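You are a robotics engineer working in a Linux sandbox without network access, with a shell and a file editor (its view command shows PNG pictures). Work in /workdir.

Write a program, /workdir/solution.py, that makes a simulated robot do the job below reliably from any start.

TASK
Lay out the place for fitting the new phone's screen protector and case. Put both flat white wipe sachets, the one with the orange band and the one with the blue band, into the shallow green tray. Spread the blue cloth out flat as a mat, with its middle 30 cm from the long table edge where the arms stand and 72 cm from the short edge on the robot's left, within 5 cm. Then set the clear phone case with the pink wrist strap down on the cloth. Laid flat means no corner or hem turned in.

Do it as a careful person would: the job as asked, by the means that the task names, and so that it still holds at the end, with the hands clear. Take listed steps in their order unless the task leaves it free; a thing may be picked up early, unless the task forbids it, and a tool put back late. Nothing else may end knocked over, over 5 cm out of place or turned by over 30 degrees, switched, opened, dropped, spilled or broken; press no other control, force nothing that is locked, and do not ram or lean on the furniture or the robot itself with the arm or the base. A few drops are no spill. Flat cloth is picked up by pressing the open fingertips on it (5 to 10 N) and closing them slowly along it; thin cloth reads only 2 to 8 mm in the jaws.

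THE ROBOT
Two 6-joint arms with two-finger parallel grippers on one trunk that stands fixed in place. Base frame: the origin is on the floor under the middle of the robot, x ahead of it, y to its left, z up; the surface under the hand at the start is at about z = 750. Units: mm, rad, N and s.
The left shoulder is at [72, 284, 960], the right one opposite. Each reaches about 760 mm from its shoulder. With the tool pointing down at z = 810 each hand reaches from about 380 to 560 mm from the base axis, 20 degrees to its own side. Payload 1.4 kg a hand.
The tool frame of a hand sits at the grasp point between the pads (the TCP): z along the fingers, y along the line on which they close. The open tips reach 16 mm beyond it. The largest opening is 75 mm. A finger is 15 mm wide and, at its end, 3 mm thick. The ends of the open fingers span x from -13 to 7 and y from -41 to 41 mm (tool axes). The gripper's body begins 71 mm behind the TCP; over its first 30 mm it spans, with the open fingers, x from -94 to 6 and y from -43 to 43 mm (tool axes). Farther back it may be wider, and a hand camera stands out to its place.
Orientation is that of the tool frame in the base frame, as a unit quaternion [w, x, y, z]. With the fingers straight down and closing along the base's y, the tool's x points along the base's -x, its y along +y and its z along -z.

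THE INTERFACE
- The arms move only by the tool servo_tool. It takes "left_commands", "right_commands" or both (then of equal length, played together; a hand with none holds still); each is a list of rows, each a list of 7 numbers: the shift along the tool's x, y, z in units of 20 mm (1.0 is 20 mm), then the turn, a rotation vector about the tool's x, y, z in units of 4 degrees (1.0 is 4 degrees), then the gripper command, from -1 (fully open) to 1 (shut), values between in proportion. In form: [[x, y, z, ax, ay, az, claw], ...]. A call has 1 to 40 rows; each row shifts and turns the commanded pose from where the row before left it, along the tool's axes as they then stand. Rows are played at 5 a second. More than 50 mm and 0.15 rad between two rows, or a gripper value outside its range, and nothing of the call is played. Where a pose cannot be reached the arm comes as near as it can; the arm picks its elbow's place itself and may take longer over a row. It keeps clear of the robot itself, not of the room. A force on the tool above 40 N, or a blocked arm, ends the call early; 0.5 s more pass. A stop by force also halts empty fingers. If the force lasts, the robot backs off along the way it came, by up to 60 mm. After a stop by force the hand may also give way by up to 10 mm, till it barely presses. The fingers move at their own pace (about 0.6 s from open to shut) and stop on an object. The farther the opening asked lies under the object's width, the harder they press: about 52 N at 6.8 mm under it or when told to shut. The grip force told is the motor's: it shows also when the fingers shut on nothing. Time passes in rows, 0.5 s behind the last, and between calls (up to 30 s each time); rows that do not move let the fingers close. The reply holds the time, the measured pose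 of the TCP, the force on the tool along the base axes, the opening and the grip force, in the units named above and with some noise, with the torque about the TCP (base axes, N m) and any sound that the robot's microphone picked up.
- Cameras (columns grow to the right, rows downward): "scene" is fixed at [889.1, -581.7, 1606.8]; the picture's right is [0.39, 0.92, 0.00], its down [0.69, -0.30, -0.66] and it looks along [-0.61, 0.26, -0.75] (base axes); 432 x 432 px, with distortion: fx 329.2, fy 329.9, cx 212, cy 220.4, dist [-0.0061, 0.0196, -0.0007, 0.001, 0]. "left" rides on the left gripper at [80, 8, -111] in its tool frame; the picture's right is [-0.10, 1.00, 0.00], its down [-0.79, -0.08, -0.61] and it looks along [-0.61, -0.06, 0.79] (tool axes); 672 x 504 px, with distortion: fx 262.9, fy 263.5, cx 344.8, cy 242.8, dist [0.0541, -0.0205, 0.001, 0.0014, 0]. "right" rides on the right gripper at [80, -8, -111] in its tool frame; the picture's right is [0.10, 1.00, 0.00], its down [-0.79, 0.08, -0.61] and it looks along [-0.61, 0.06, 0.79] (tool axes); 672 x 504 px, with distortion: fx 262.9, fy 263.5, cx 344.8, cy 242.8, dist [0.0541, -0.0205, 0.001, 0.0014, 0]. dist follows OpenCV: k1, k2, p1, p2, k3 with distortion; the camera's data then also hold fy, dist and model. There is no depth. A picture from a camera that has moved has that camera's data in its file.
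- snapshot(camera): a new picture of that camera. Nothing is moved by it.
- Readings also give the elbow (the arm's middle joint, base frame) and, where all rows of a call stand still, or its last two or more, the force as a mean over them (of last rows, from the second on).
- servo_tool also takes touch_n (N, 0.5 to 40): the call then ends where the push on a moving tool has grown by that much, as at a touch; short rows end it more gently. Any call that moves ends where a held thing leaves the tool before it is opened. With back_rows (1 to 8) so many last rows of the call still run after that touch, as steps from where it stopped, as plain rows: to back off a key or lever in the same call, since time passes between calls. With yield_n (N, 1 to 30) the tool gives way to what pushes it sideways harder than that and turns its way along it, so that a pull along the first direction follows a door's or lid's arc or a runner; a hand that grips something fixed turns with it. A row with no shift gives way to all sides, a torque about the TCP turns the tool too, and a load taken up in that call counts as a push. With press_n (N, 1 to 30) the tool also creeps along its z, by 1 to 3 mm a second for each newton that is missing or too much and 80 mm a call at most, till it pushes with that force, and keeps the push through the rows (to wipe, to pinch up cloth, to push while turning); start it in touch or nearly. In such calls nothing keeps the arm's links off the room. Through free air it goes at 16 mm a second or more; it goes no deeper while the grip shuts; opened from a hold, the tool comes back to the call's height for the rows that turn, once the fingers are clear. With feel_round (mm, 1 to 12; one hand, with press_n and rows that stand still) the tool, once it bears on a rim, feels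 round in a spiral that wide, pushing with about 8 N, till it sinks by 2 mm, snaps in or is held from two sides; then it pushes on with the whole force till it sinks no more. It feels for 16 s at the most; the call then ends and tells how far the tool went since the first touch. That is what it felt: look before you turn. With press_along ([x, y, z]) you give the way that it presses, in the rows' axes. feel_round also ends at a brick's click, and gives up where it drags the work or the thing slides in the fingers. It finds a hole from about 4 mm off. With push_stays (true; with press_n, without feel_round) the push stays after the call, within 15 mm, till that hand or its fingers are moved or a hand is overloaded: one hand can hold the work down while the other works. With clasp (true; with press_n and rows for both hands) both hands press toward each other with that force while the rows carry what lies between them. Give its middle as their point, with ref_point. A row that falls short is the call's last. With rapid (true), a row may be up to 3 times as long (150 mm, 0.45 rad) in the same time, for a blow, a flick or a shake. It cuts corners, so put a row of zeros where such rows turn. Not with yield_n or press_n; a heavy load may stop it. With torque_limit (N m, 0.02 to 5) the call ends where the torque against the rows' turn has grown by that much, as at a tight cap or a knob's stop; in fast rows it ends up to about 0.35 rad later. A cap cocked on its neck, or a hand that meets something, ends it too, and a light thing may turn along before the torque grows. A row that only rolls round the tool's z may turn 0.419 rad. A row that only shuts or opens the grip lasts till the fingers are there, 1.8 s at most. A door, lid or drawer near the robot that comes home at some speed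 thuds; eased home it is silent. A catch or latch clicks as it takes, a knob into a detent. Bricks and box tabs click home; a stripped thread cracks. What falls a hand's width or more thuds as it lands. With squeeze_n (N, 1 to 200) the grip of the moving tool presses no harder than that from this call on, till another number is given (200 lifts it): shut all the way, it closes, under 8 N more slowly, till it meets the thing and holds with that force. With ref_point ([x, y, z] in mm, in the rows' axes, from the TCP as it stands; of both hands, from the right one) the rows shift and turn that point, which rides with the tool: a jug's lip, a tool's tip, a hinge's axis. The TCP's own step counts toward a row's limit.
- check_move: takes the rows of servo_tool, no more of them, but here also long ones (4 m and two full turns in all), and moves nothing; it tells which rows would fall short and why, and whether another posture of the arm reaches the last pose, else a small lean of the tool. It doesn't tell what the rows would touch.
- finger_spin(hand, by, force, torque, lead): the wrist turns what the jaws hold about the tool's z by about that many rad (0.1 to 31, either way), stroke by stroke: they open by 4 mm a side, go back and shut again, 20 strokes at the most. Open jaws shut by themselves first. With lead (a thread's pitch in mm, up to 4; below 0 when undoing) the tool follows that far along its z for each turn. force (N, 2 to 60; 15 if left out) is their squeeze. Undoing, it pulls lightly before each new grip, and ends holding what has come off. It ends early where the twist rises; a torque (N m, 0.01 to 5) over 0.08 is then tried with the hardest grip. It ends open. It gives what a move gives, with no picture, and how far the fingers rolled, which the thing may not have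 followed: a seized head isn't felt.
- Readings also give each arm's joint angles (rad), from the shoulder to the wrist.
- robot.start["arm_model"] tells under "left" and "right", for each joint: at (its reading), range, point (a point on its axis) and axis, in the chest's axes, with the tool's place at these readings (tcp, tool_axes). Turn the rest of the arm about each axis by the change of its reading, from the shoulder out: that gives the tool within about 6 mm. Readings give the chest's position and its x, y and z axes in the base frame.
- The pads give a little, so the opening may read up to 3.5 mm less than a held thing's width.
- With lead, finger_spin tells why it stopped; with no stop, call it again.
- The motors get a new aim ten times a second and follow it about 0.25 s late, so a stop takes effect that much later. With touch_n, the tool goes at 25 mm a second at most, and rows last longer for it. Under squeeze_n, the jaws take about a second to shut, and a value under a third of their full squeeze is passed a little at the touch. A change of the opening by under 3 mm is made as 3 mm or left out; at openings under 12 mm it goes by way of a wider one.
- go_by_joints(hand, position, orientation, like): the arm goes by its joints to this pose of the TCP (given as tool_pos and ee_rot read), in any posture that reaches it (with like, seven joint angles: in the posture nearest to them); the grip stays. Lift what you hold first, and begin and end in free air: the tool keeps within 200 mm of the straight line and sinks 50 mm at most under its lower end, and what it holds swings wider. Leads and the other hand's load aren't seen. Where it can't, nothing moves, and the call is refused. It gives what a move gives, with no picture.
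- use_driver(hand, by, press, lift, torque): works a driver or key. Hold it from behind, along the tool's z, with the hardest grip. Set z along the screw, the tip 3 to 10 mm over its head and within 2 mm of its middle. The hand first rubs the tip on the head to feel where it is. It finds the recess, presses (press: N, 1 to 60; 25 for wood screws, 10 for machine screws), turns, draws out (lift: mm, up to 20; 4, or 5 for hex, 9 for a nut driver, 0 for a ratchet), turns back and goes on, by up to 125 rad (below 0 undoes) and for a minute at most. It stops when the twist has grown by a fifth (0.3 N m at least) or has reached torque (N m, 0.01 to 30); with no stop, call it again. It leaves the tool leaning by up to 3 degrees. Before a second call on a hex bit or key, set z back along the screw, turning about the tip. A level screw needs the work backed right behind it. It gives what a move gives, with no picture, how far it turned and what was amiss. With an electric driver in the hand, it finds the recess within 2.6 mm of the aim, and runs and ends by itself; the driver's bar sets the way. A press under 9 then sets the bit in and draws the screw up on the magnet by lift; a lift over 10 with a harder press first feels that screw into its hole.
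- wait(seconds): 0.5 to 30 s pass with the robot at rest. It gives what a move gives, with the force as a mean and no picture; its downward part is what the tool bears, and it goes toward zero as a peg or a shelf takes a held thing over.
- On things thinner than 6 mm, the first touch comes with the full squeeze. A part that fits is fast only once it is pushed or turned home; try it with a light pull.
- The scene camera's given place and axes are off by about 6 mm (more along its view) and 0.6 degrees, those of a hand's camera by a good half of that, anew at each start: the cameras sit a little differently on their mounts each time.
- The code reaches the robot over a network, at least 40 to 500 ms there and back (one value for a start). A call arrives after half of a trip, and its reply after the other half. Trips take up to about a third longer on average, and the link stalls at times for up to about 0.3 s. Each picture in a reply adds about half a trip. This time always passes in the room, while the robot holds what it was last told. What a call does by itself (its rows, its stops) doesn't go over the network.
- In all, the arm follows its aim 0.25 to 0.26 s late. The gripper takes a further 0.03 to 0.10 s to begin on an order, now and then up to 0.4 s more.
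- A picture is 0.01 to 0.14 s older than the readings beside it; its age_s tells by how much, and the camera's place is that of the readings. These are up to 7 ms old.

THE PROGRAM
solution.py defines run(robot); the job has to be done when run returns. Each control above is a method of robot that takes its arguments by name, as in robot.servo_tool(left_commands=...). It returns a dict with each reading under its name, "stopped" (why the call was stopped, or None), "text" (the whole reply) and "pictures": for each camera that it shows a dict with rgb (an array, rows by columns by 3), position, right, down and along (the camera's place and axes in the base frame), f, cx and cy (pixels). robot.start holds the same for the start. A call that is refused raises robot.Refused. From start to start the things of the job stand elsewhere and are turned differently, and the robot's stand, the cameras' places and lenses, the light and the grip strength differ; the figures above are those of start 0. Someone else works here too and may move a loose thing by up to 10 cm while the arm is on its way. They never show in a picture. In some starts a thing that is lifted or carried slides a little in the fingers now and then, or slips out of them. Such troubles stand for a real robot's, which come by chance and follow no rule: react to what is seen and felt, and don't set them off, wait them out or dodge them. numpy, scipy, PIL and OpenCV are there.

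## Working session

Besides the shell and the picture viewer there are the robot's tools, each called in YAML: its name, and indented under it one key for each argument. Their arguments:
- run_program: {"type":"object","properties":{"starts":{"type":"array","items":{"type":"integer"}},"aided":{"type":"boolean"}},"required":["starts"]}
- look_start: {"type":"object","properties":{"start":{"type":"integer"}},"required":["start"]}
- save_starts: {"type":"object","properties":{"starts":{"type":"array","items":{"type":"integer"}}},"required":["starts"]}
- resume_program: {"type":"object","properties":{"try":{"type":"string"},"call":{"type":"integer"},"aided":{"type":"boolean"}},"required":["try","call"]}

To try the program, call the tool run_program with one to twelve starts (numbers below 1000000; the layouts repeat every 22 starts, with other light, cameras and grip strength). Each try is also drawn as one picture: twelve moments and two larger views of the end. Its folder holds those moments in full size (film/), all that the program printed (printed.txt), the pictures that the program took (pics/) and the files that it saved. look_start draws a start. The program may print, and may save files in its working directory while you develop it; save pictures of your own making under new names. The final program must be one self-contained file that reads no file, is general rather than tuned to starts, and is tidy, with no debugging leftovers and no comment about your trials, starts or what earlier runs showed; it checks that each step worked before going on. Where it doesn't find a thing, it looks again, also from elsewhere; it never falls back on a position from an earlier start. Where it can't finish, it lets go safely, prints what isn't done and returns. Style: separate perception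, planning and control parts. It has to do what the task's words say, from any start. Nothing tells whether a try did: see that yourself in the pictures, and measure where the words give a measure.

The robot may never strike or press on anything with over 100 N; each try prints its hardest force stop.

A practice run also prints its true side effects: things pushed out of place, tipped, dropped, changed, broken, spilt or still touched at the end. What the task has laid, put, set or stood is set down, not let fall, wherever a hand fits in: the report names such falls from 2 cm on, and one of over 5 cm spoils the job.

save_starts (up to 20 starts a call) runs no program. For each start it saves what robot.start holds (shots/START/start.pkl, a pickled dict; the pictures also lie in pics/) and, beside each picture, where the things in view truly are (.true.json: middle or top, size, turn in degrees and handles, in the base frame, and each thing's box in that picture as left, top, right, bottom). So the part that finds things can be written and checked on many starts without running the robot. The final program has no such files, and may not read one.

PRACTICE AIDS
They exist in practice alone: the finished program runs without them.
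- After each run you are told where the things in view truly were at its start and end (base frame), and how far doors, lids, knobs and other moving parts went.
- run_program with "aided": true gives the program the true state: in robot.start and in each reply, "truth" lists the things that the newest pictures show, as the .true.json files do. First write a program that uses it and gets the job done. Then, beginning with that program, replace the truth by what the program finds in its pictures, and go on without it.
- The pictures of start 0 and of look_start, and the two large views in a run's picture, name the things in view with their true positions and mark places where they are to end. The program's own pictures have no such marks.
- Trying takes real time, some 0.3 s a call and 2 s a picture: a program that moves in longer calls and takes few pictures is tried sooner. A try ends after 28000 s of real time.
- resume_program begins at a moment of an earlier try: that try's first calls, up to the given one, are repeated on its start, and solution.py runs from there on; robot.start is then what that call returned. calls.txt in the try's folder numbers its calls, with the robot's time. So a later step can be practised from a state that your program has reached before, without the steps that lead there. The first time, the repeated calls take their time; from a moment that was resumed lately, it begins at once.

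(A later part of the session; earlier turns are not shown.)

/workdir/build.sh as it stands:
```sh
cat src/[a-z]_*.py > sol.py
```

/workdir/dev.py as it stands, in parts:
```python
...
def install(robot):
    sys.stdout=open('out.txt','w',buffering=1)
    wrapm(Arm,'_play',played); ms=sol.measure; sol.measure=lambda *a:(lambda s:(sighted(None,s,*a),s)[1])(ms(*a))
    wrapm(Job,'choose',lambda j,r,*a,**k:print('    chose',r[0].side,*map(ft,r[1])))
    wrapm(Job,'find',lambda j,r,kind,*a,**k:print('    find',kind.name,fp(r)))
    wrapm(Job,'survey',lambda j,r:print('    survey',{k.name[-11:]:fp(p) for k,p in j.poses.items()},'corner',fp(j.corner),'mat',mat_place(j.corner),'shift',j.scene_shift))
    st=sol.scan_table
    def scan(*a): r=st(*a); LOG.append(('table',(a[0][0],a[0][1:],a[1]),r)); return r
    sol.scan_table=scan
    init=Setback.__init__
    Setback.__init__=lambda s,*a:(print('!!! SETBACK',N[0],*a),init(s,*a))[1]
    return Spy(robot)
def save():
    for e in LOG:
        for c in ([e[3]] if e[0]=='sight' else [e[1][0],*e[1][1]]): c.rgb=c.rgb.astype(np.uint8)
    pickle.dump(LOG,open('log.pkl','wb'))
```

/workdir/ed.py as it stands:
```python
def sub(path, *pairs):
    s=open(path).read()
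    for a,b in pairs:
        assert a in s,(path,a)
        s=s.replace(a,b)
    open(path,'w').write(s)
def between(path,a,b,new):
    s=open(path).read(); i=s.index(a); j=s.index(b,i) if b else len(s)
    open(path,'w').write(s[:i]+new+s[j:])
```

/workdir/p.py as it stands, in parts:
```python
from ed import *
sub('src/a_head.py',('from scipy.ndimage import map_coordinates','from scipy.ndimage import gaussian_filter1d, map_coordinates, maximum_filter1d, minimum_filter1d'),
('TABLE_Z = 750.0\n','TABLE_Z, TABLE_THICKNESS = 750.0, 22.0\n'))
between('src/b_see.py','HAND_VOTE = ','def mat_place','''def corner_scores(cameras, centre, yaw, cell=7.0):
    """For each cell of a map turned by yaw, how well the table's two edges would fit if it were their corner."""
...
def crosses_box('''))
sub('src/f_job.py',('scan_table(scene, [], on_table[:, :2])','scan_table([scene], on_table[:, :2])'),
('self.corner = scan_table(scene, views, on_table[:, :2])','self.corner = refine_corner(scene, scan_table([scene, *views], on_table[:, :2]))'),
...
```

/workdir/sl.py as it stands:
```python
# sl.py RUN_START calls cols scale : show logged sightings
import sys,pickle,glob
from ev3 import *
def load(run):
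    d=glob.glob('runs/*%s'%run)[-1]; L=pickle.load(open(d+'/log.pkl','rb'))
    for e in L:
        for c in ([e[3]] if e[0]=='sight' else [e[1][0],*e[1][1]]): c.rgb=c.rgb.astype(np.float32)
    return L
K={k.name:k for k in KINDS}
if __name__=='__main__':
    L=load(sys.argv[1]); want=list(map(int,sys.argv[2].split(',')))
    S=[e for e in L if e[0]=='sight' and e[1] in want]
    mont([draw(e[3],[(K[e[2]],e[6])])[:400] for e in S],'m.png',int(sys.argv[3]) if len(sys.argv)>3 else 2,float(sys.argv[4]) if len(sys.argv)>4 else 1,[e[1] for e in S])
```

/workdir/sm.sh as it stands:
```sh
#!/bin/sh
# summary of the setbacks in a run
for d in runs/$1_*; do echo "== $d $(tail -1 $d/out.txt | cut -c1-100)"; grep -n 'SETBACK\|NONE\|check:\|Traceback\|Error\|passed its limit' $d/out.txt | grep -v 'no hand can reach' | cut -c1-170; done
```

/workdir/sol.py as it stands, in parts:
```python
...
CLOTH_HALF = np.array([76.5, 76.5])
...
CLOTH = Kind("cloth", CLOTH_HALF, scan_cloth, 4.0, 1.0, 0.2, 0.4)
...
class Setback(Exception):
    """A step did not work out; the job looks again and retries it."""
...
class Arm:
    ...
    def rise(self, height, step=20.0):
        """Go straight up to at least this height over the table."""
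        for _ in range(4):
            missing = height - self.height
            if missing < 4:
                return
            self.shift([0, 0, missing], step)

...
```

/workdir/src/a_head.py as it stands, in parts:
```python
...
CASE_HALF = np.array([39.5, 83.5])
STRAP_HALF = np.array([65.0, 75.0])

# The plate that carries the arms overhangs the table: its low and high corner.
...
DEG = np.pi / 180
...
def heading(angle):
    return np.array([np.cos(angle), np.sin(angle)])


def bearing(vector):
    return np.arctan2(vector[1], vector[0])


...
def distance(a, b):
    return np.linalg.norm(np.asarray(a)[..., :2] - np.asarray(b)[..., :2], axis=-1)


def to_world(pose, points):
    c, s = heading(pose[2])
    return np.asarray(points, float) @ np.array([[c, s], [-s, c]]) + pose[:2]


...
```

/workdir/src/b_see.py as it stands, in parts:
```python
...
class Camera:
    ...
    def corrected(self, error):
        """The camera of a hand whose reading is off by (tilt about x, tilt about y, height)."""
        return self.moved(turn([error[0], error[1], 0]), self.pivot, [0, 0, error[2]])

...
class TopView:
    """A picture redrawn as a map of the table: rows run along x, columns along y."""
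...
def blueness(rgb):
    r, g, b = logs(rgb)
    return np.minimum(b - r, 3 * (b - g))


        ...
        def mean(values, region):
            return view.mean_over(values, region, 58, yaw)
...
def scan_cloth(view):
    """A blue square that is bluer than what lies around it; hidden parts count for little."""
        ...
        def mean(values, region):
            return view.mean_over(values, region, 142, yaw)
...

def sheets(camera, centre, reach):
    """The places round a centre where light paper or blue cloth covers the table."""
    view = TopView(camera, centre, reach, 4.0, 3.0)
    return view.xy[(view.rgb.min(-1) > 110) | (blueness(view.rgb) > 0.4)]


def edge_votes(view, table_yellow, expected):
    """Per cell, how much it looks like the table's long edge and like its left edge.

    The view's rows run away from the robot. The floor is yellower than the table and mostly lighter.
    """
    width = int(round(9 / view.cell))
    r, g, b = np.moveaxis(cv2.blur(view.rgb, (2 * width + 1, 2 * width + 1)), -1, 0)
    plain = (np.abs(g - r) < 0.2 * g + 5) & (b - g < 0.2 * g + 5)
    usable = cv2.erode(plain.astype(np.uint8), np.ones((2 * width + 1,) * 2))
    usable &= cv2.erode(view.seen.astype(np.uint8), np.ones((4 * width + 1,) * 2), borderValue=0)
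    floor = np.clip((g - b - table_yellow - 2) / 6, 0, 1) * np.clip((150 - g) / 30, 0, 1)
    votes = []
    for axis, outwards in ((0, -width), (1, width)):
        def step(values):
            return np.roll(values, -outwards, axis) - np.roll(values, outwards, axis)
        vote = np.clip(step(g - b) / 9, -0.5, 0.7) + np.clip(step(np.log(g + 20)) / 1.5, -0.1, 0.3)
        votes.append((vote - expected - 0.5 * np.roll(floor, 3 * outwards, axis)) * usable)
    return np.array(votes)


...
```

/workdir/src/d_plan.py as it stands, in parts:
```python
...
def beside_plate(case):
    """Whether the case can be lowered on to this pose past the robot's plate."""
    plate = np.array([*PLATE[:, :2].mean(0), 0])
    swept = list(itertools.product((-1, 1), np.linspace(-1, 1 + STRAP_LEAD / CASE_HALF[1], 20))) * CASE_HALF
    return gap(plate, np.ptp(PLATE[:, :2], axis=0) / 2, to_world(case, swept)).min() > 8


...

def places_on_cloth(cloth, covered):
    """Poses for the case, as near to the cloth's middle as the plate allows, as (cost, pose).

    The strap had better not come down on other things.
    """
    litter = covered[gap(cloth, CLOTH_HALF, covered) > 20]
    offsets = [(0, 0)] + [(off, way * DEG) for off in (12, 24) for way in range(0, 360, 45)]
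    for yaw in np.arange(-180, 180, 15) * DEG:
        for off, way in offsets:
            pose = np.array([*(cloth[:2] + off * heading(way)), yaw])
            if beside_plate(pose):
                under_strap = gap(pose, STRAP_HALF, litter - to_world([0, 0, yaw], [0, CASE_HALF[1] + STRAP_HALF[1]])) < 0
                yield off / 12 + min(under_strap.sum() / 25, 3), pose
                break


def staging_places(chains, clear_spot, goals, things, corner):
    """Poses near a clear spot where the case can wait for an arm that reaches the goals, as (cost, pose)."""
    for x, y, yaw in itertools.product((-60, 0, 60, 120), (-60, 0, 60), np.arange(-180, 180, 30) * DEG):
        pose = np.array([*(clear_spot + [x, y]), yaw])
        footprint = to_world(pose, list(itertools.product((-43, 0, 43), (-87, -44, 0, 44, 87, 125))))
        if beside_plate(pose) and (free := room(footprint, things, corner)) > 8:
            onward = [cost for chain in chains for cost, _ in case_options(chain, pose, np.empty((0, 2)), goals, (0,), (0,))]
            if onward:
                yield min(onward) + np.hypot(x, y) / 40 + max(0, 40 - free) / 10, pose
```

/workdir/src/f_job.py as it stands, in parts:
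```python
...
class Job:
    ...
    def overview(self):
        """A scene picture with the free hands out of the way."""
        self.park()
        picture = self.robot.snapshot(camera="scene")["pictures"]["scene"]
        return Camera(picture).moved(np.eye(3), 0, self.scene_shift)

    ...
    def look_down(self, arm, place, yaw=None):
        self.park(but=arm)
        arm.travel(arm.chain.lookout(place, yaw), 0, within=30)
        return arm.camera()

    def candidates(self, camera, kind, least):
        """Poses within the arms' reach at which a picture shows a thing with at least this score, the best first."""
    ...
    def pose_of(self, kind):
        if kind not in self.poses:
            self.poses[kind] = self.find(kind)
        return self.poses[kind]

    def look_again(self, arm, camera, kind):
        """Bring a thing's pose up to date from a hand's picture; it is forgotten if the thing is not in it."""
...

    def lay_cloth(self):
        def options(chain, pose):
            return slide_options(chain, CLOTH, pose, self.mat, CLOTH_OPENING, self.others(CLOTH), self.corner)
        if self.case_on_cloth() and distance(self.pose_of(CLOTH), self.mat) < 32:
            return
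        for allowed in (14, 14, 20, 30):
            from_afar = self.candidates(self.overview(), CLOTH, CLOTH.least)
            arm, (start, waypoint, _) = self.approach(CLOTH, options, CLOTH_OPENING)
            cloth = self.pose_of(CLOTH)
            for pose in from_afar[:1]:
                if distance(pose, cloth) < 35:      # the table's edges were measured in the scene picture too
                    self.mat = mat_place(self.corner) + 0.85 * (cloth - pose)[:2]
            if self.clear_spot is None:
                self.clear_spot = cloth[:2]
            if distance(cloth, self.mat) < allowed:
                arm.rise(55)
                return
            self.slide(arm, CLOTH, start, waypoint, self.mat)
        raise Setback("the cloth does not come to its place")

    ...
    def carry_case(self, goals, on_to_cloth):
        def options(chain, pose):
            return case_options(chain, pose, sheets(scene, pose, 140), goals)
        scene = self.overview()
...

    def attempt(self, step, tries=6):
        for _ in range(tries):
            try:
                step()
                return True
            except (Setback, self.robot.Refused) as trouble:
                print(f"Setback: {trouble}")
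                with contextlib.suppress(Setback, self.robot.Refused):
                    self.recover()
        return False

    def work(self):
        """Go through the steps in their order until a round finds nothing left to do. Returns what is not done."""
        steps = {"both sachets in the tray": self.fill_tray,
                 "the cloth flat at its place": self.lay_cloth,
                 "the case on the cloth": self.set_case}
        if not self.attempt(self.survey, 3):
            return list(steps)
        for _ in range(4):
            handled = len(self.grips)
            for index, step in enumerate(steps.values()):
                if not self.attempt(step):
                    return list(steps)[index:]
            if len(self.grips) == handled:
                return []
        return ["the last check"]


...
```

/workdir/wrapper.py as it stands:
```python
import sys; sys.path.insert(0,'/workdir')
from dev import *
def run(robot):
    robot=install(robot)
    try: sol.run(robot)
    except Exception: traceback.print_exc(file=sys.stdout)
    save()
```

```bash
cd /workdir && sh sm.sh 028 | cut -c1-170 | grep -v check: | head -30; sed -n '/SETBACK/,+3p' runs/028_start11/out.txt | grep -v '^Setback' | cut -c1-130 | head -30;  grep 'chose' runs/028_start15/out.txt | tail -4; python - <<'E'
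import cv2,glob
a=[cv2.imread(sorted(glob.glob('runs/028_start%d/film/*'%s))[-1]) for s in (15,11)]
import numpy as np
cv2.imwrite('m.png',cv2.resize(np.hstack(a),None,fx=1.5,fy=1.5))
E
```

```text
== runs/028_start11 The job is done.
31:!!! SETBACK 29 the left hand was stopped: stopped in row 8 (left hand): the held thing left the tool; the commanded pose is now the measured one
68:!!! SETBACK 73 the left hand was stopped: stopped in row 5 (left hand): the held thing left the tool; the commanded pose is now the measured one
102:!!! SETBACK 112 the sachet with the blue band was not gripped
128:!!! SETBACK 141 the left hand was stopped: stopped in row 10 (left hand): the held thing left the tool; the commanded pose is now the measured one
143:!!! SETBACK 158 the sachet with the blue band was not gripped
== runs/028_start15 The job is done.
== runs/028_start36 The job is done.
== runs/028_start62 The job is done.
!!! SETBACK 29 the left hand was stopped: stopped in row 8 (left hand): the held thing left the tool; the commanded pose is now th
 30 l 11r (267 332 h287 y9 p16.7 s0.2) w0.5 F[-3  0 -6]  
    find sachet with the orange band (253 430 75)
!!! SETBACK 73 the left hand was stopped: stopped in row 5 (left hand): the held thing left the tool; the commanded pose is now th
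 74 l  1r (271 135 h51 y-87 p-1.4 s-1.2) w1.0 F[ 3 -2 -3]  
 75 l  1r (272 136 h55 y-87 p-1.2 s-1.2) w1.0 F[ 0  1 -2]  
!!! SETBACK 112 the sachet with the blue band was not gripped
113 l  2r (234 200 h55 y-8 p-13.6 s0.4) w0.0 F[ 0 -1 -2]  
114 l 10r (268 330 h289 y8 p17.3 s-0.1) w0.0 F[1 1 1]  
!!! SETBACK 141 the left hand was stopped: stopped in row 10 (left hand): the held thing left the tool; the commanded pose is now 
142 l  1r (258 229 h52 y-68 p21.6 s-1.7) w17.0 F[-1  1 -4]  
143 l 13r (267 330 h291 y8 p18.1 s-0.6) w0.5 F[-3 -1 -5]  
!!! SETBACK 158 the sachet with the blue band was not gripped
159 l  2r (246 231 h54 y19 p-13.6 s0.4) w0.0 F[ 0  1 -4]  
160 l  9r (267 330 h290 y9 p17.5 s0.0) w0.0 F[2 1 2]  
!!! SETBACK 222 no hand can reach it
    chose left (538 367 h2 y-40 p0.0 s10.0) (487 360 h120 y-40 p0.0 s10.0) (413 94 h120 y60 p0.0 s0.0) (371 21 h0 y60 p0.0 s0.0)
225 l 11r (514 365 h83 y-39 p0.9 s10.5) w25.9 F[-10   0  -1]  
227  see case (529 432 -134) e[ 0.7 -0.7 -0.5] 0.67/0.69 guess (517 436 -130)
    chose left (598 304 h2 y-40 p15.0 s10.0) (547 304 h120 y-40 p15.0 s10.0) (248 -156 h120 y-120 p15.0 s0.0) (290 -83 h0 y-120 p15.0 s0.0)
    chose left (576 320 h2 y-44 p15.0 s10.0) (525 318 h120 y-44 p15.0 s10.0) (248 -156 h120 y-120 p15.0 s0.0) (290 -83 h0 y-120 p15.0 s0.0)
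    chose right (350 21 h0 y60 p0.0 s-0.0) (319 -12 h120 y60 p0.0 s-0.0) (455 -237 h120 y75 p0.0 s-0.0) (477 -155 h0 y75 p0.0 s-0.0)
    chose right (355 4 h0 y58 p0.0 s-0.0) (326 -25 h120 y58 p0.0 s-0.0) (455 -237 h120 y75 p0.0 s-0.0) (477 -155 h0 y75 p0.0 s-0.0)
```

View /workdir/m.png

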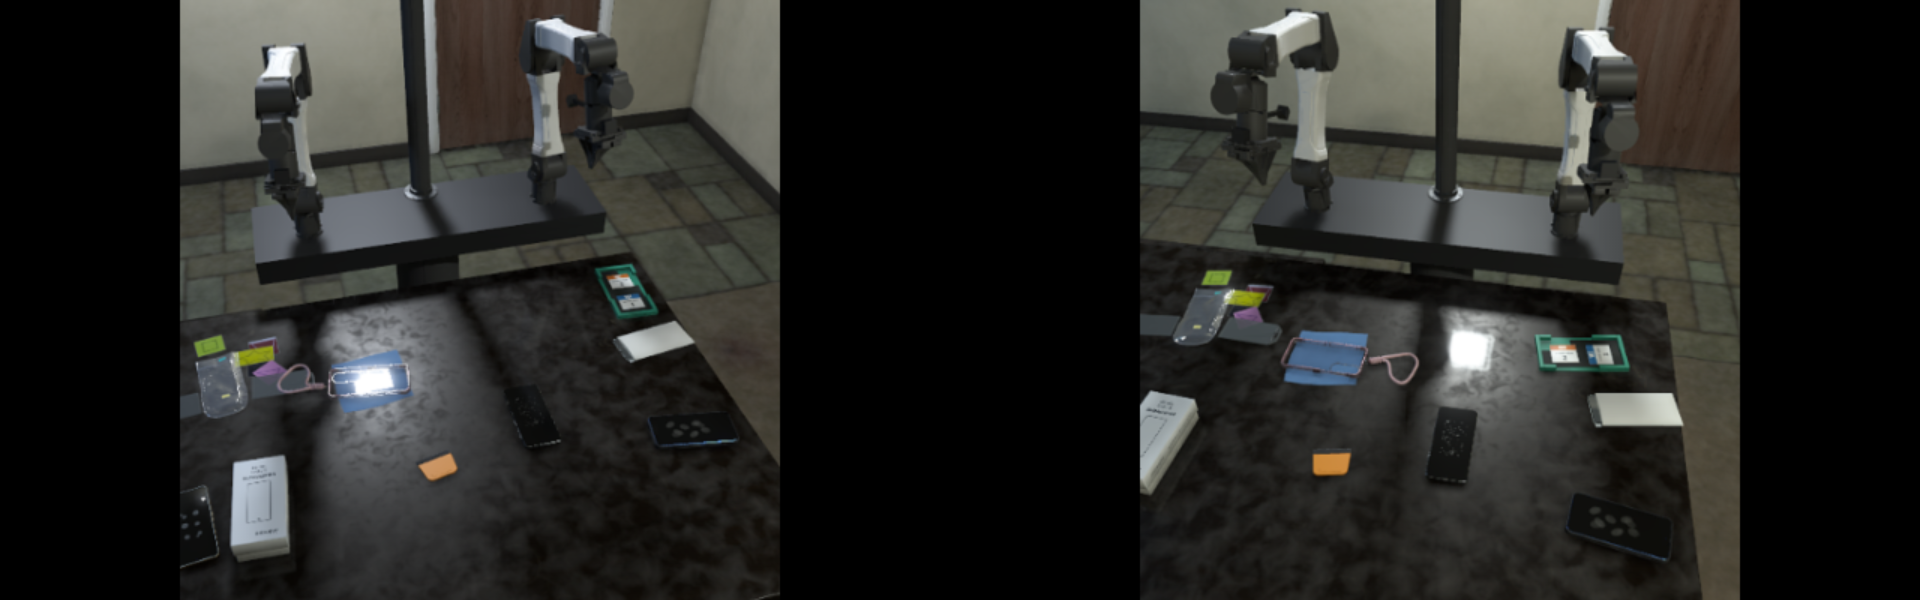

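```bash
cd /workdir && grep -n -B9 'SETBACK' runs/028_start11/out.txt | grep -v 'Setback\|SETBACK\|chose' | cut -d- -f2- | cut -c1-118 | head -48
```

```text
 18  see orange band (244 453 93) e[ 0.   0.4 -0.9] 1.00/1.00 guess (241 448 90)
 20 l  2r (245 453 h29 y93 p-0.2 s0.0) w74.4 F[1 1 0]  
 22  see orange band (244 453 93) e[-0.2  0.3  0.2] 1.00/1.00 guess (244 453 93)
 24 l  5r (243 451 h0 y93 p-0.2 s-0.2) w74.4 F[-2 -2  9]  
 25 l  4r (243 451 h0 y93 p-0.2 s-0.0) w74.4 F[-2 -1 12] press_n=10.0 
 26 l 11r (240 450 h-0 y93 p-0.5 s0.6) w49.0 F[-1  1 12] squeeze_n=25.0 
 27 l  7r (238 447 h27 y93 p-0.8 s0.6) w49.0 F[ 0  0 -2]  
 28 l  3r (238 447 h39 y93 p-0.9 s0.7) w49.0 F[ 0  0 -2]  
 29 l 27r (268 428 h53 y70 p0.0 s-0.1) w33.1 F[ 0  1 -1]  stopped in row 8 (left hand): the held thing left the tool; 
-
 64 l  2r (255 102 h34 y-102 p0.7 s0.7) w74.9 F[-1  3  1]  
 66  see e blue band (254 104 78) e[-0.  -0.5 -0.8] 1.00/1.00 guess (255 104 78)
 68 l  6r (255 103 h0 y-101 p0.2 s0.4) w74.9 F[-2  3  6]  
 69 l  4r (256 103 h-0 y-101 p-0.3 s0.6) w74.9 F[-2  2 10] press_n=10.0 
 70 l 11r (256 103 h-0 y-101 p-0.3 s0.6) w49.0 F[-2  1 11] squeeze_n=25.0 
 71 l  7r (252 109 h24 y-101 p-1.3 s-0.4) w49.0 F[-2  2 -1]  
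 72 l  3r (252 109 h39 y-101 p-1.3 s-0.4) w49.0 F[ 2 -2 -4]  
 73 l 35r (274 133 h45 y-87 p-0.8 s-0.6) w13.2 F[ 0 -1  0]  stopped in row 5 (left hand): the held thing left the tool
-
100 l 15r (234 189 h75 y-9 p-12.0 s-0.1) w74.6 F[-2  1 -1]  
102  see e blue band (241 195 82) e[ 0.6 -0.1 -0.3] 1.00/1.00 guess (239 189 82)
104 l  2r (242 193 h33 y-7 p-11.9 s0.0) w74.6 F[ 0 -1  3]  
106  see e blue band (240 196 82) e[ 1.2 -0.1  0.8] 1.00/1.00 guess (241 195 82)
108 l  6r (242 195 h1 y-8 p-12.1 s0.0) w74.6 F[ 0 -1  9]  
109 l  4r (242 195 h1 y-8 p-12.0 s-0.1) w74.4 F[ 0  0 12] press_n=10.0 
110 l 11r (242 196 h1 y-8 p-12.4 s0.1) w54.0 F[ 1  0 11] squeeze_n=25.0 
111 l  7r (237 199 h25 y-8 p-13.0 s0.3) w26.2 F[-1  0  1]  stopped in row 7 (left hand): the held thing left the tool;
112 l  3r (234 200 h38 y-7 p-13.7 s0.4) w0.0 F[-1  0  0]  
-
130  see e blue band (235 200 84) e[-0.4  0.4 -2.3] 1.00/1.00 guess (235 200 84)
132 l  2r (235 199 h32 y-96 p22.2 s0.5) w74.6 F[-1 -2  3]  
134  see e blue band (235 201 84) e[-0.4 -0.2 -1. ] 1.00/1.00 guess (235 200 84)
136 l  6r (235 199 h3 y-96 p22.1 s0.3) w74.4 F[-5  3 19]  
137 l  4r (235 199 h3 y-96 p22.2 s0.3) w74.4 F[-3  1 14] press_n=10.0 
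138 l 11r (237 198 h3 y-96 p22.4 s0.4) w49.0 F[-1  2 12] squeeze_n=25.0 
139 l  7r (230 201 h31 y-96 p22.1 s-0.6) w49.0 F[ 0 -1 -2]  
140 l  2r (230 201 h40 y-96 p22.1 s-0.6) w49.0 F[ 1  0 -2]  
141 l 34r (262 228 h50 y-68 p22.1 s-0.9) w33.1 F[ 2  1 -2]  stopped in row 10 (left hand): the held thing left the too
-
146 l  8r (253 234 h79 y16 p-11.2 s0.4) w74.9 F[1 1 2]  
148  see e blue band (254 231 108) e[ 0.4 -0.1  0.2] 1.00/1.00 guess (250 232 105)
150 l  2r (253 229 h30 y18 p-12.3 s-0.1) w74.9 F[2 0 2]  
152  see e blue band (254 232 108) e[ 0.4 -0.5  0.7] 1.00/1.00 guess (254 231 108)
154 l  5r (254 230 h1 y19 p-12.0 s-0.3) w74.9 F[-1  0  8]  
155 l  4r (255 230 h1 y19 p-12.2 s-0.2) w74.9 F[-2  0 11] press_n=10.0 
156 l 11r (255 230 h1 y19 p-12.3 s-0.2) w54.0 F[ 2  1 11] squeeze_n=25.0 
157 l  7r (249 231 h25 y19 p-12.9 s0.1) w25.0 F[ 1  0 -2]  stopped in row 7 (left hand): the held thing left the tool;
158 l  3r (246 231 h38 y19 p-13.3 s0.4) w0.0 F[-2  1 -1]  
```

```bash
cd /workdir && python - <<'E'
from ed import *
sub('src/b_see.py',("""def sheets(camera, centre, reach):
    \"\"\"The places round a centre where light paper or blue cloth covers the table.\"\"\"
    view = TopView(camera, centre, reach, 4.0, 3.0)
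""","""def sheets(camera, centre):
    \"\"\"The places round a centre where white paper or blue cloth covers the table.\"\"\"
    view = TopView(camera, centre, 140, 4.0, 3.0)
"""))
sub('src/a_head.py',("STRAP_HALF = np.array([65.0, 75.0])\n",""))
between('src/d_plan.py','def places_on_cloth','def staging_places','''def places_on_cloth(cloth, clear_spot):
    """Poses for the case, as near to the cloth's middle as the plate allows, as (cost, pose).

    The strap is best laid towards a spot that is known to be clear.
    """
    offsets = [(0, 0)] + [(off, way * DEG) for off in (12, 24) for way in range(0, 360, 45)]
    for yaw in np.arange(-180, 180, 15) * DEG:
        astray = 1 - np.cos(bearing(clear_spot - cloth[:2]) - yaw - np.pi / 2)
        for off, way in offsets:
            pose = np.array([*(cloth[:2] + off * heading(way)), yaw])
            if beside_plate(pose):
                yield off / 12 + 1.5 * astray, pose
                break


''')
sub('src/f_job.py',("sheets(scene, pose, 140)","sheets(scene, pose)"),
("cloth = self.pose_of(CLOTH)\n            goals = list(places_on_cloth(cloth, sheets(self.overview(), cloth, 260)))","goals = list(places_on_cloth(self.pose_of(CLOTH), self.clear_spot))"),
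("def attempt(self, step, tries=6):","def attempt(self, step, tries):"),
("""        steps = {"both sachets in the tray": self.fill_tray,
                 "the cloth flat at its place": self.lay_cloth,
                 "the case on the cloth": self.set_case}
        if not self.attempt(self.survey, 3):""","""        steps = {"both sachets in the tray": (self.fill_tray, 20),
                 "the cloth flat at its place": (self.lay_cloth, 8),
                 "the case on the cloth": (self.set_case, 10)}
        if not self.attempt(self.survey, 4):"""),
("""            for index, step in enumerate(steps.values()):
                if not self.attempt(step):""","""            for index, (step, tries) in enumerate(steps.values()):
                if not self.attempt(step, tries):"""))
E
sh build.sh; cat > solution.py <<'E'
import sys; sys.path.insert(0,'/workdir')
from dev import *
def run(robot):
    robot=install(robot)
    so=sol.sachet_options; first={}
    def fake(chain,sachet,*a):
        first.setdefault('p',sachet)
        return [] if distance(sachet,first['p'])<30 else so(chain,sachet,*a)
    sol.sachet_options=fake
    try: sol.run(robot)
    except Exception: traceback.print_exc(file=sys.stdout)
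    save()
E
```

```text
(no output)
```

run_program:
  starts: [39,43]

```text
start 39: the program ran to its end; ended at 287 s after 188 calls; force stops 0; side effects: none; picture: runs/029_start39/film.png
truly, at the start (base frame, mm): dry wipe sachet middle [210.0, 384.0, 751.0], turned 25.0 degrees; fitting tray middle [336.0, 263.0, 756.0], turned -92.0 degrees; wet wipe sachet middle [344.0, 144.0, 751.0], turned 132.0 degrees; microfibre cloth middle [304.0, -2.0, 751.0], its own corners [[222.0, 69.0, 751.0], [234.0, -79.0, 751.0], [381.0, -71.0, 751.0], [369.0, 76.0, 751.0]], 100% lying open; clear middle patch top [450.0, -170.0, 750.0], turned -90.0 degrees; clear phone case middle [522.0, 434.0, 758.0], turned -133.0 degrees; screen protector middle [486.0, 454.0, 751.0], turned -170.0 degrees; backing film middle [490.0, 455.0, 751.0], turned -170.0 degrees; paper sleeve middle [484.0, 469.0, 752.0]; wrist strap middle [593.0, 303.0, 754.0]; strap collar middle [597.0, 358.0, 756.0], turned to -0.8 degrees (shut -95.0, open 95.0); new phone middle [632.0, 126.0, 755.0], turned -90.0 degrees; card holder middle [412.0, -357.0, 752.0], turned -92.0 degrees; trapezium card middle [286.0, -391.0, 750.0], turned -85.0 degrees; triangle card middle [370.0, -381.0, 751.0], turned -54.0 degrees; circle card middle [350.0, -403.0, 750.0], turned -90.0 degrees
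truly, at the end (base frame, mm): dry wipe sachet middle [307.0, 266.0, 755.0], turned -93.0 degrees; fitting tray middle [341.0, 264.0, 756.0], turned -92.0 degrees; wet wipe sachet middle [383.0, 266.0, 755.0], turned 89.0 degrees; microfibre cloth middle [456.0, -182.0, 750.0], its own corners [[374.0, -112.0, 751.0], [387.0, -259.0, 751.0], [534.0, -249.0, 751.0], [521.0, -103.0, 751.0]], 100% lying open; clear middle patch top [450.0, -170.0, 750.0], turned -90.0 degrees; clear phone case middle [456.0, -186.0, 756.0], turned 76.0 degrees; trapezium card middle [286.0, -391.0, 750.0], turned -85.0 degrees; star card middle [310.0, -413.0, 751.0], turned -90.0 degrees; circle card middle [350.0, -403.0, 750.0], turned -90.0 degrees; triangle card middle [370.0, -381.0, 751.0], turned -54.0 degrees; card holder middle [412.0, -357.0, 752.0], turned -92.0 degrees; strap collar middle [349.0, -167.0, 756.0], turned to 1.0 degrees (shut -95.0, open 95.0); strap ring middle [368.0, -169.0, 756.0], turned to 34.7 degrees (shut -55.0, open 105.0); square card middle [250.0, -508.0, 750.0], turned -80.0 degrees; wrist strap middle [302.0, -141.0, 754.0]; clear wrapper middle [383.0, -483.0, 752.0]
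truly, parts that move: strap collar turns from -95 (shut) to 95 (open) degrees: -0.8 at the start, -12.4 to 91.3 on the way, 1 at the end; strap ring turns from -55 (shut) to 105 (open) degrees: 43.8 at the start, 34.7 to 58.8 on the way, 34.7 at the end; new phone power key slides from 0 (shut) to 1 (open) mm: -0 at the start, -0 to -0 on the way, -0 at the end; new phone volume down key slides from 0 (shut) to 1 (open) mm: -0 at the start, -0 to -0 on the way, -0 at the end

start 43: the program ran to its end; ended at 252 s after 156 calls; force stops 0; side effects: none; picture: runs/029_start43/film.png
truly, at the start (base frame, mm): dry wipe sachet middle [299.0, -23.0, 751.0], turned 128.0 degrees; fitting tray middle [448.0, -112.0, 756.0], turned 148.0 degrees; wet wipe sachet middle [240.0, -160.0, 751.0], turned -102.0 degrees; microfibre cloth middle [178.0, -322.0, 751.0], its own corners [[170.0, -215.0, 751.0], [74.0, -327.0, 751.0], [184.0, -425.0, 751.0], [280.0, -313.0, 751.0]], 100% lying open; clear middle patch top [163.0, -544.0, 750.0], turned -135.0 degrees; clear phone case middle [641.0, -169.0, 758.0], turned -178.0 degrees; new phone middle [501.0, -464.0, 755.0], turned -135.0 degrees; wrist strap middle [598.0, -311.0, 754.0]; felt squeegee middle [406.0, -668.0, 753.0], turned -123.0 degrees; strap collar middle [640.0, -275.0, 756.0], turned to -0.8 degrees (shut -95.0, open 95.0); backing film middle [632.0, -131.0, 751.0], turned 145.0 degrees; screen protector middle [629.0, -129.0, 751.0], turned 145.0 degrees; paper sleeve middle [638.0, -116.0, 752.0]
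truly, at the end (base frame, mm): dry wipe sachet middle [430.0, -143.0, 755.0], turned -32.0 degrees; fitting tray middle [448.0, -111.0, 756.0], turned 148.0 degrees; wet wipe sachet middle [472.0, -77.0, 755.0], turned 148.0 degrees; microfibre cloth middle [159.0, -564.0, 750.0], its own corners [[154.0, -456.0, 751.0], [55.0, -567.0, 751.0], [163.0, -667.0, 751.0], [261.0, -556.0, 751.0]], 100% lying open; clear middle patch top [163.0, -544.0, 750.0], turned -135.0 degrees; clear phone case middle [162.0, -567.0, 756.0], turned -31.0 degrees; wrist strap middle [256.0, -441.0, 754.0]; strap collar middle [213.0, -471.0, 756.0], turned to 1.0 degrees (shut -95.0, open 95.0); strap ring middle [205.0, -488.0, 756.0], turned to 31.1 degrees (shut -55.0, open 105.0); new phone middle [501.0, -464.0, 755.0], turned -135.0 degrees
truly, parts that move: strap collar turns from -95 (shut) to 95 (open) degrees: -0.8 at the start, -0.8 to 90.1 on the way, 1 at the end; strap ring turns from -55 (shut) to 105 (open) degrees: 0.1 at the start, -30.4 to 33.5 on the way, 31.1 at the end; new phone power key slides from 0 (shut) to 1 (open) mm: -0 at the start, -0 to -0 on the way, -0 at the end; new phone volume down key slides from 0 (shut) to 1 (open) mm: -0 at the start, -0 to -0 on the way, -0 at the end; new phone volume up key slides from 0 (shut) to 1 (open) mm: -0 at the start, -0 to -0 on the way, -0 at the end
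```

```bash
cd /workdir && cp wrapper.py solution.py; sh sm.sh 029 | cut -c1-170 | head; for s in 39 43; do sed -n '/survey/,/^ 3[4-6] /p' runs/029_start$s/out.txt | cut -c1-125 | tail -n +2 | head -17; done
```

```text
== runs/029_start39 The job is done.
== runs/029_start43 The job is done.
!!! SETBACK 14 no hand can reach it
    chose left (211 385 h0 y30 p-28.0 s0.0) (228 394 h0 y30 p-28.0 s0.0) (245 405 h0 y30 p-28.0 s0.0)
 16 l  8r (213 382 h77 y30 p-27.4 s-0.2) w0.0 F[-6 -4  1]  
 18  see orange band (205 387 27) e[ 0.3  1.7 -5.8] 0.72/0.72 guess (211 385 30)
 20 l  2r (209 387 h34 y27 p-27.4 s-0.2) w0.0 F[ 0 -1  2]  
 21 l  1r (204 386 h29 y27 p-27.9 s0.1) w0.0 F[1 0 1]  
 23  see orange band (206 387 27) e[ 0.8  1.4 -4.3] 0.56/0.56 guess (205 387 27)
 25 l  5r (202 388 h-0 y27 p-28.4 s-0.2) w0.0 F[-2  0  2]  
 26 l  4r (202 388 h-2 y27 p-28.6 s-0.2) w0.0 F[-1 -1  6] press_n=4.0 
 27 l  6r (233 400 h-3 y26 p-31.2 s-0.2) w0.0 F[-4 -2  5] press_n=4.0 
 28 l  2r (236 401 h-3 y27 p-30.5 s0.1) w0.0 F[-4  0  4] press_n=4.0 
 29 l  2r (238 401 h-4 y27 p-30.0 s0.2) w0.0 F[-2 -1  5] press_n=4.0 
 30 l  6r (260 411 h32 y27 p-22.4 s0.4) w0.0 F[ 2  1 -2]  
 31 l  3r (257 410 h55 y27 p-22.9 s0.4) w0.0 F[ 0  1 -4]  
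    chose left (245 405 h0 y27 p-12.0 s0.0) (298 262 h4 y-90 p-12.0 s0.0)
 33 l  2r (247 406 h77 y27 p-12.1 s0.0) w75.0 F[1 1 0]  
 35  see orange band (239 400 26) e[ 0.5  0.4 -5.7] 1.00/1.00 guess (246 405 27)
!!! SETBACK 14 no hand can reach it
    chose right (304 -29 h0 y60 p0.0 s0.0) (314 -46 h0 y60 p0.0 s0.0) (324 -63 h0 y60 p0.0 s0.0)
 16 r 15r (290 -34 h77 y59 p0.3 s0.4) w0.0 F[-2 -2  2]  
 18  see orange band (299 -31 130) e[ 0.3 -4.1  0.3] 0.97/1.00 guess (304 -29 135)
 20 r  2r (300 -29 h32 y55 p0.6 s0.0) w0.0 F[-5 -2  2]  
 22  see orange band (300 -31 129) e[ 0.3 -4.5  1.6] 0.89/0.89 guess (299 -31 130)
 24 r  5r (300 -28 h6 y55 p0.4 s-0.1) w0.0 F[-3 -1  6]  
 25 r  4r (300 -28 h6 y55 p0.4 s-0.1) w0.0 F[-3 -2  6] press_n=4.0 
 26 r  5r (317 -47 h6 y54 p1.2 s2.9) w0.0 F[0 4 7] press_n=4.0 
 27 r  3r (326 -61 h5 y55 p0.5 s-0.3) w0.0 F[1 6 8] press_n=4.0 
 28 r  5r (325 -83 h34 y54 p-3.3 s-2.4) w0.0 F[ 3  2 -4]  
 29 r  3r (325 -82 h56 y55 p-3.1 s-2.5) w0.0 F[ 4  2 -3]  
    chose right (324 -63 h0 y129 p0.0 s0.0) (430 -149 h4 y-35 p0.0 s0.0)
 31 r 12r (320 -68 h77 y129 p-0.9 s-0.3) w75.0 F[2 2 0]  
 33  see orange band (320 -62 130) e[ 0.8 -2.3  4.3] 1.00/1.00 guess (324 -64 129)
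 35 r  2r (322 -59 h37 y130 p0.5 s-1.2) w75.0 F[3 2 1]  
```

```bash
cd /workdir && cat > fl.py <<'E'
import sys,glob
from sl import *
def corners(cam,pose):
    view=TopView(cam,pose,CLOTH_HALF,2.0,1.0,pose[2]); blue=blueness(view.rgb); out=[]
    lvl=np.median(blue[view.seen])
    for c in itertools.product((-58,58),repeat=2):
        patch=distance(view.xy,to_world(pose,c))<12
        s=patch&view.seen
        out.append((blue[s]>0.5*lvl).mean() if s.sum()>0.5*patch.sum() else np.nan)
    return out,lvl
R=[]
for d in sorted(glob.glob('runs/02[4-9]*')):
    if not glob.glob(d+'/log.pkl'): continue
    for e in load(d[5:]):
        if e[0]=='sight' and e[2]=='cloth' and e[6]:
            o,l=corners(e[3].corrected(e[5]),e[6].pose); R.append((np.nanmin(o+[1]),d[5:],e[1],np.round(o,2).tolist(),round(float(l),2),e[6].pose[:2].round().tolist()))
R.sort(key=lambda r:r[0]); print(len(R))
for r in R[:14]: print(r[1:])
E
python fl.py
```

```text
193
('026_start53', 133, [1.0, 0.97, 0.46, 0.0], 0.52, [139.0, -491.0])
('026_start53', 198, [1.0, 0.65, 0.62, 0.0], 0.5, [117.0, -521.0])
('026_start53', 204, [1.0, 0.67, 0.67, 0.0], 0.5, [114.0, -519.0])
('024_start4', 166, [0.67, 0.01, 0.6, 1.0], 0.58, [202.0, -463.0])
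('026_start53', 145, [nan, 0.05, nan, nan], 0.4, [139.0, -483.0])
('024_start4', 158, [0.72, 0.11, 0.51, 1.0], 0.58, [205.0, -465.0])
('026_start53', 159, [1.0, 0.92, 0.91, 0.13], 0.53, [112.0, -509.0])
('024_start92', 162, [0.97, 0.14, 0.58, 1.0], 0.64, [197.0, -453.0])
('024_start92', 154, [1.0, 0.2, 0.55, 1.0], 0.64, [200.0, -454.0])
('028_start15', 184, [1.0, 1.0, 1.0, 0.28], 0.53, [508.0, -223.0])
('026_start16', 149, [1.0, nan, 0.99, 0.29], 0.5, [162.0, -475.0])
('026_start16', 159, [1.0, 0.96, 0.3, nan], 0.51, [175.0, -478.0])
('026_start53', 141, [nan, 0.33, nan, nan], 0.51, [138.0, -480.0])
('026_start16', 165, [1.0, 0.88, 0.35, nan], 0.5, [173.0, -476.0])
```

```bash
cd /workdir && grep -E 'cloth|chose' runs/026_start53/out.txt | tail -22 | cut -c1-130; python sl.py 026_start53 133,141,145,159 2 0.9
```

```text
    chose right (208 -47 h0 y25 p-24.0 s0.0) (428 -54 h4 y-50 p-12.0 s0.0)
    chose right (201 -35 h0 y22 p-24.0 s0.0) (428 -54 h4 y-50 p-12.0 s0.0)
    chose left (307 -116 h0 y-45 p12.0 s0.0) (482 -5 h4 y-53 p12.0 s0.0)
    chose left (294 -128 h0 y-44 p12.0 s0.0) (482 -5 h4 y-53 p12.0 s0.0)
    chose right (196 -282 h0 y0 p-28.0 s0.0) (221 -381 h0 y0 p-28.0 s0.0) (169 -496 h0 y0 p-28.0 s0.0)
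116  see cloth (136 -284 45) e[-1.4  1.6  0.2] 0.00/0.00 guess (154 -282 45)
    chose right (193 -300 h0 y0 p-28.0 s0.0) (224 -394 h0 y0 p-28.0 s0.0) (184 -511 h0 y0 p-28.0 s0.0)
120  see cloth (133 -287 45) e[-1.2  1.6  1. ] 0.00/0.00 guess (136 -284 45)
    chose right (109 -500 h0 y-30 p0.0 s0.0) (109 -500 h0 y-30 p0.0 s0.0) (109 -500 h0 y-30 p0.0 s0.0)
133  see cloth (139 -491 25) e[ 2.   1.  -7.4] 0.00/0.00 guess (109 -501 45)
    chose right (138 -491 h0 y-60 p-15.0 s0.0) (124 -496 h0 y-60 p-15.0 s0.0) (109 -500 h0 y-60 p-15.0 s0.0)
137  see cloth (140 -486 20) e[ 2.1  0.7 -2.2] 0.00/0.00 guess (139 -491 25)
141  see cloth (138 -480 20) e[ 2.1  0.7 -2.2] 0.00/0.00 guess (140 -486 20)
145  see cloth (139 -483 20) e[ 2.1  0.6 -1.9] 0.00/0.00 guess (138 -480 20)
    chose right (110 -506 h0 y-30 p0.0 s0.0) (110 -506 h0 y-30 p0.0 s0.0) (110 -506 h0 y-30 p0.0 s0.0)
159  see cloth (112 -509 20) e[ 2.   1.  -7.2] 0.00/0.00 guess (111 -507 20)
163  see cloth (110 -504 20) e[ 2.   1.  -6.4] 0.00/0.00 guess (112 -509 20)
    chose right (580 -185 h2 y-90 p0.0 s10.0) (530 -196 h120 y-90 p0.0 s10.0) (239 -579 h120 y-15 p0.0 s0.0) (157 -557 h0 y-15 p0.
    chose right (571 -195 h2 y-92 p0.0 s10.0) (521 -205 h120 y-92 p0.0 s10.0) (239 -579 h120 y-15 p0.0 s0.0) (157 -557 h0 y-15 p0.
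189  see cloth (111 -514 15) e[1.4 0.2 0.8] 0.00/0.00 guess (110 -504 20)
198  see cloth (117 -521 20) e[ 1.7 -0.3  5. ] 0.00/0.00 guess (111 -514 15)
204  see cloth (114 -519 20) e[1.9 0.  1.9] 0.00/0.00 guess (117 -521 20)
```

View /workdir/m.png

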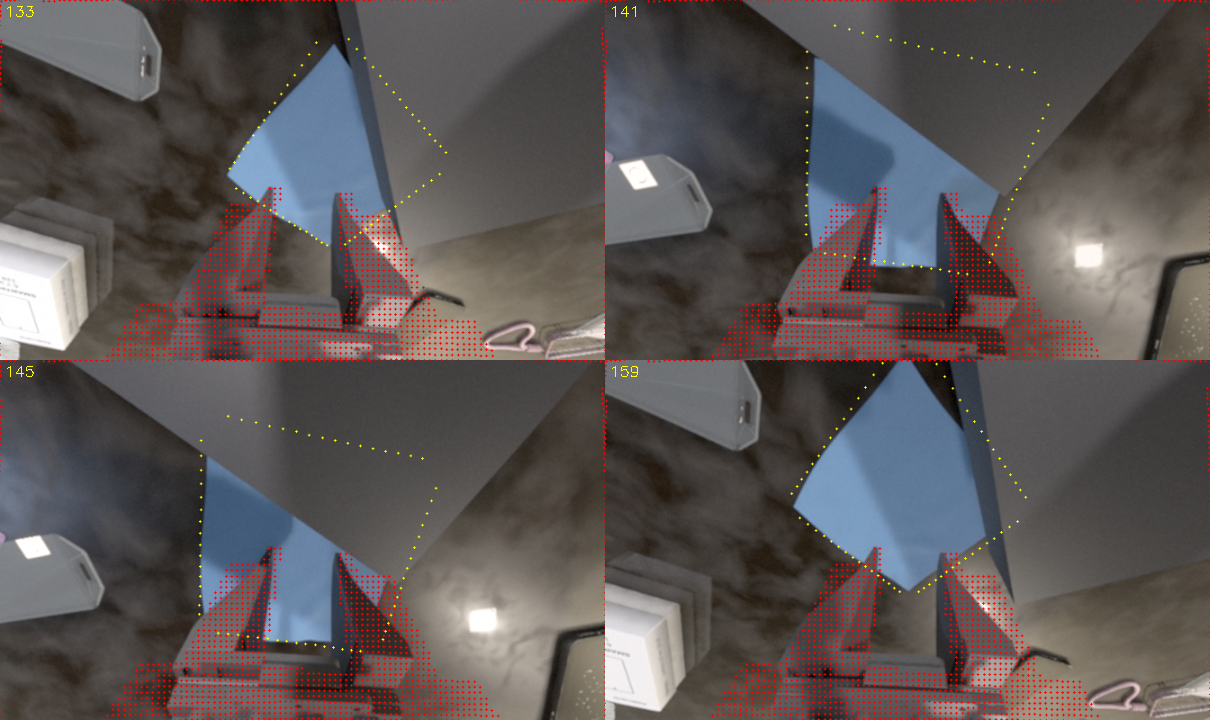

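```bash
cd /workdir && python - <<'E'
from ed import *
sub('src/b_see.py',('''def edge_votes(''','''def has_bare_corner(camera, cloth):
    """Whether a picture clearly shows the table where a corner of the cloth should lie."""
    view = TopView(camera, cloth, CLOTH_HALF + 20, 2.0, 1.0, cloth[2])
    clear, blue = cv2.erode(view.seen.astype(np.uint8), np.ones((15, 15))), blueness(view.rgb) > 0.15
    patches = [distance(view.xy, to_world(cloth, corner)) < 12 for corner in itertools.product((-58, 58), repeat=2)]
    return any(clear[patch].all() and blue[patch].mean() < 0.2 for patch in patches)


def edge_votes('''))
sub('src/f_job.py',('''    def lay_cloth(self):''','''    def check_flat(self, arm):
        scene = self.overview()
        if any(has_bare_corner(scene, pose) for pose in self.candidates(scene, CLOTH, CLOTH.least)[:1]):
            camera = self.look_down(arm, self.pose_of(CLOTH))
            if self.look_again(arm, camera, CLOTH) and has_bare_corner(arm.corrected(camera), self.poses[CLOTH]):
                raise Setback("a corner of the cloth is turned in")

    def lay_cloth(self):'''),
('''                arm.rise(55)
                return
''','''                self.check_flat(arm)
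                return
'''),
("""            except (Setback, self.robot.Refused) as trouble:
                print(f"Setback: {trouble}")
                with contextlib.suppress(Setback, self.robot.Refused):
                    self.recover()
""","""            except Exception as trouble:    # whatever went wrong, the hands have to let go safely
                print(f"Setback: {trouble}")
                with contextlib.suppress(Setback, self.robot.Refused):
                    self.recover()
"""))
sub('dev.py',("    init=Setback.__init__\n","""    rec=Job.recover
    def recover(j):
        e=sys.exc_info()[1]
        if not isinstance(e,Setback): print('Error:',traceback.format_exc())
        rec(j)
    Job.recover=recover
    init=Setback.__init__
"""))
E
sh build.sh; cat > fl.py <<'E'
import sys,glob
from sl import *
n=0
for d in sorted(glob.glob('runs/02[4-9]*')):
    if not glob.glob(d+'/log.pkl'): continue
    L=load(d[5:])
    for e in L:
        if e[0]=='sight' and e[2]=='cloth' and e[6]:
            n+=1
            if has_bare_corner(e[3].corrected(e[5]),e[6].pose): print(d,e[1])
    sc=[e for e in L if e[0]=='table'][-1][1][0]
    if has_bare_corner(sc,scan_cloth(TopView(sc,(400,-30),(400,680),4.,1.))[0][1]): print(d,'scene')
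print(n)
E
python fl.py
```

```text
193
```

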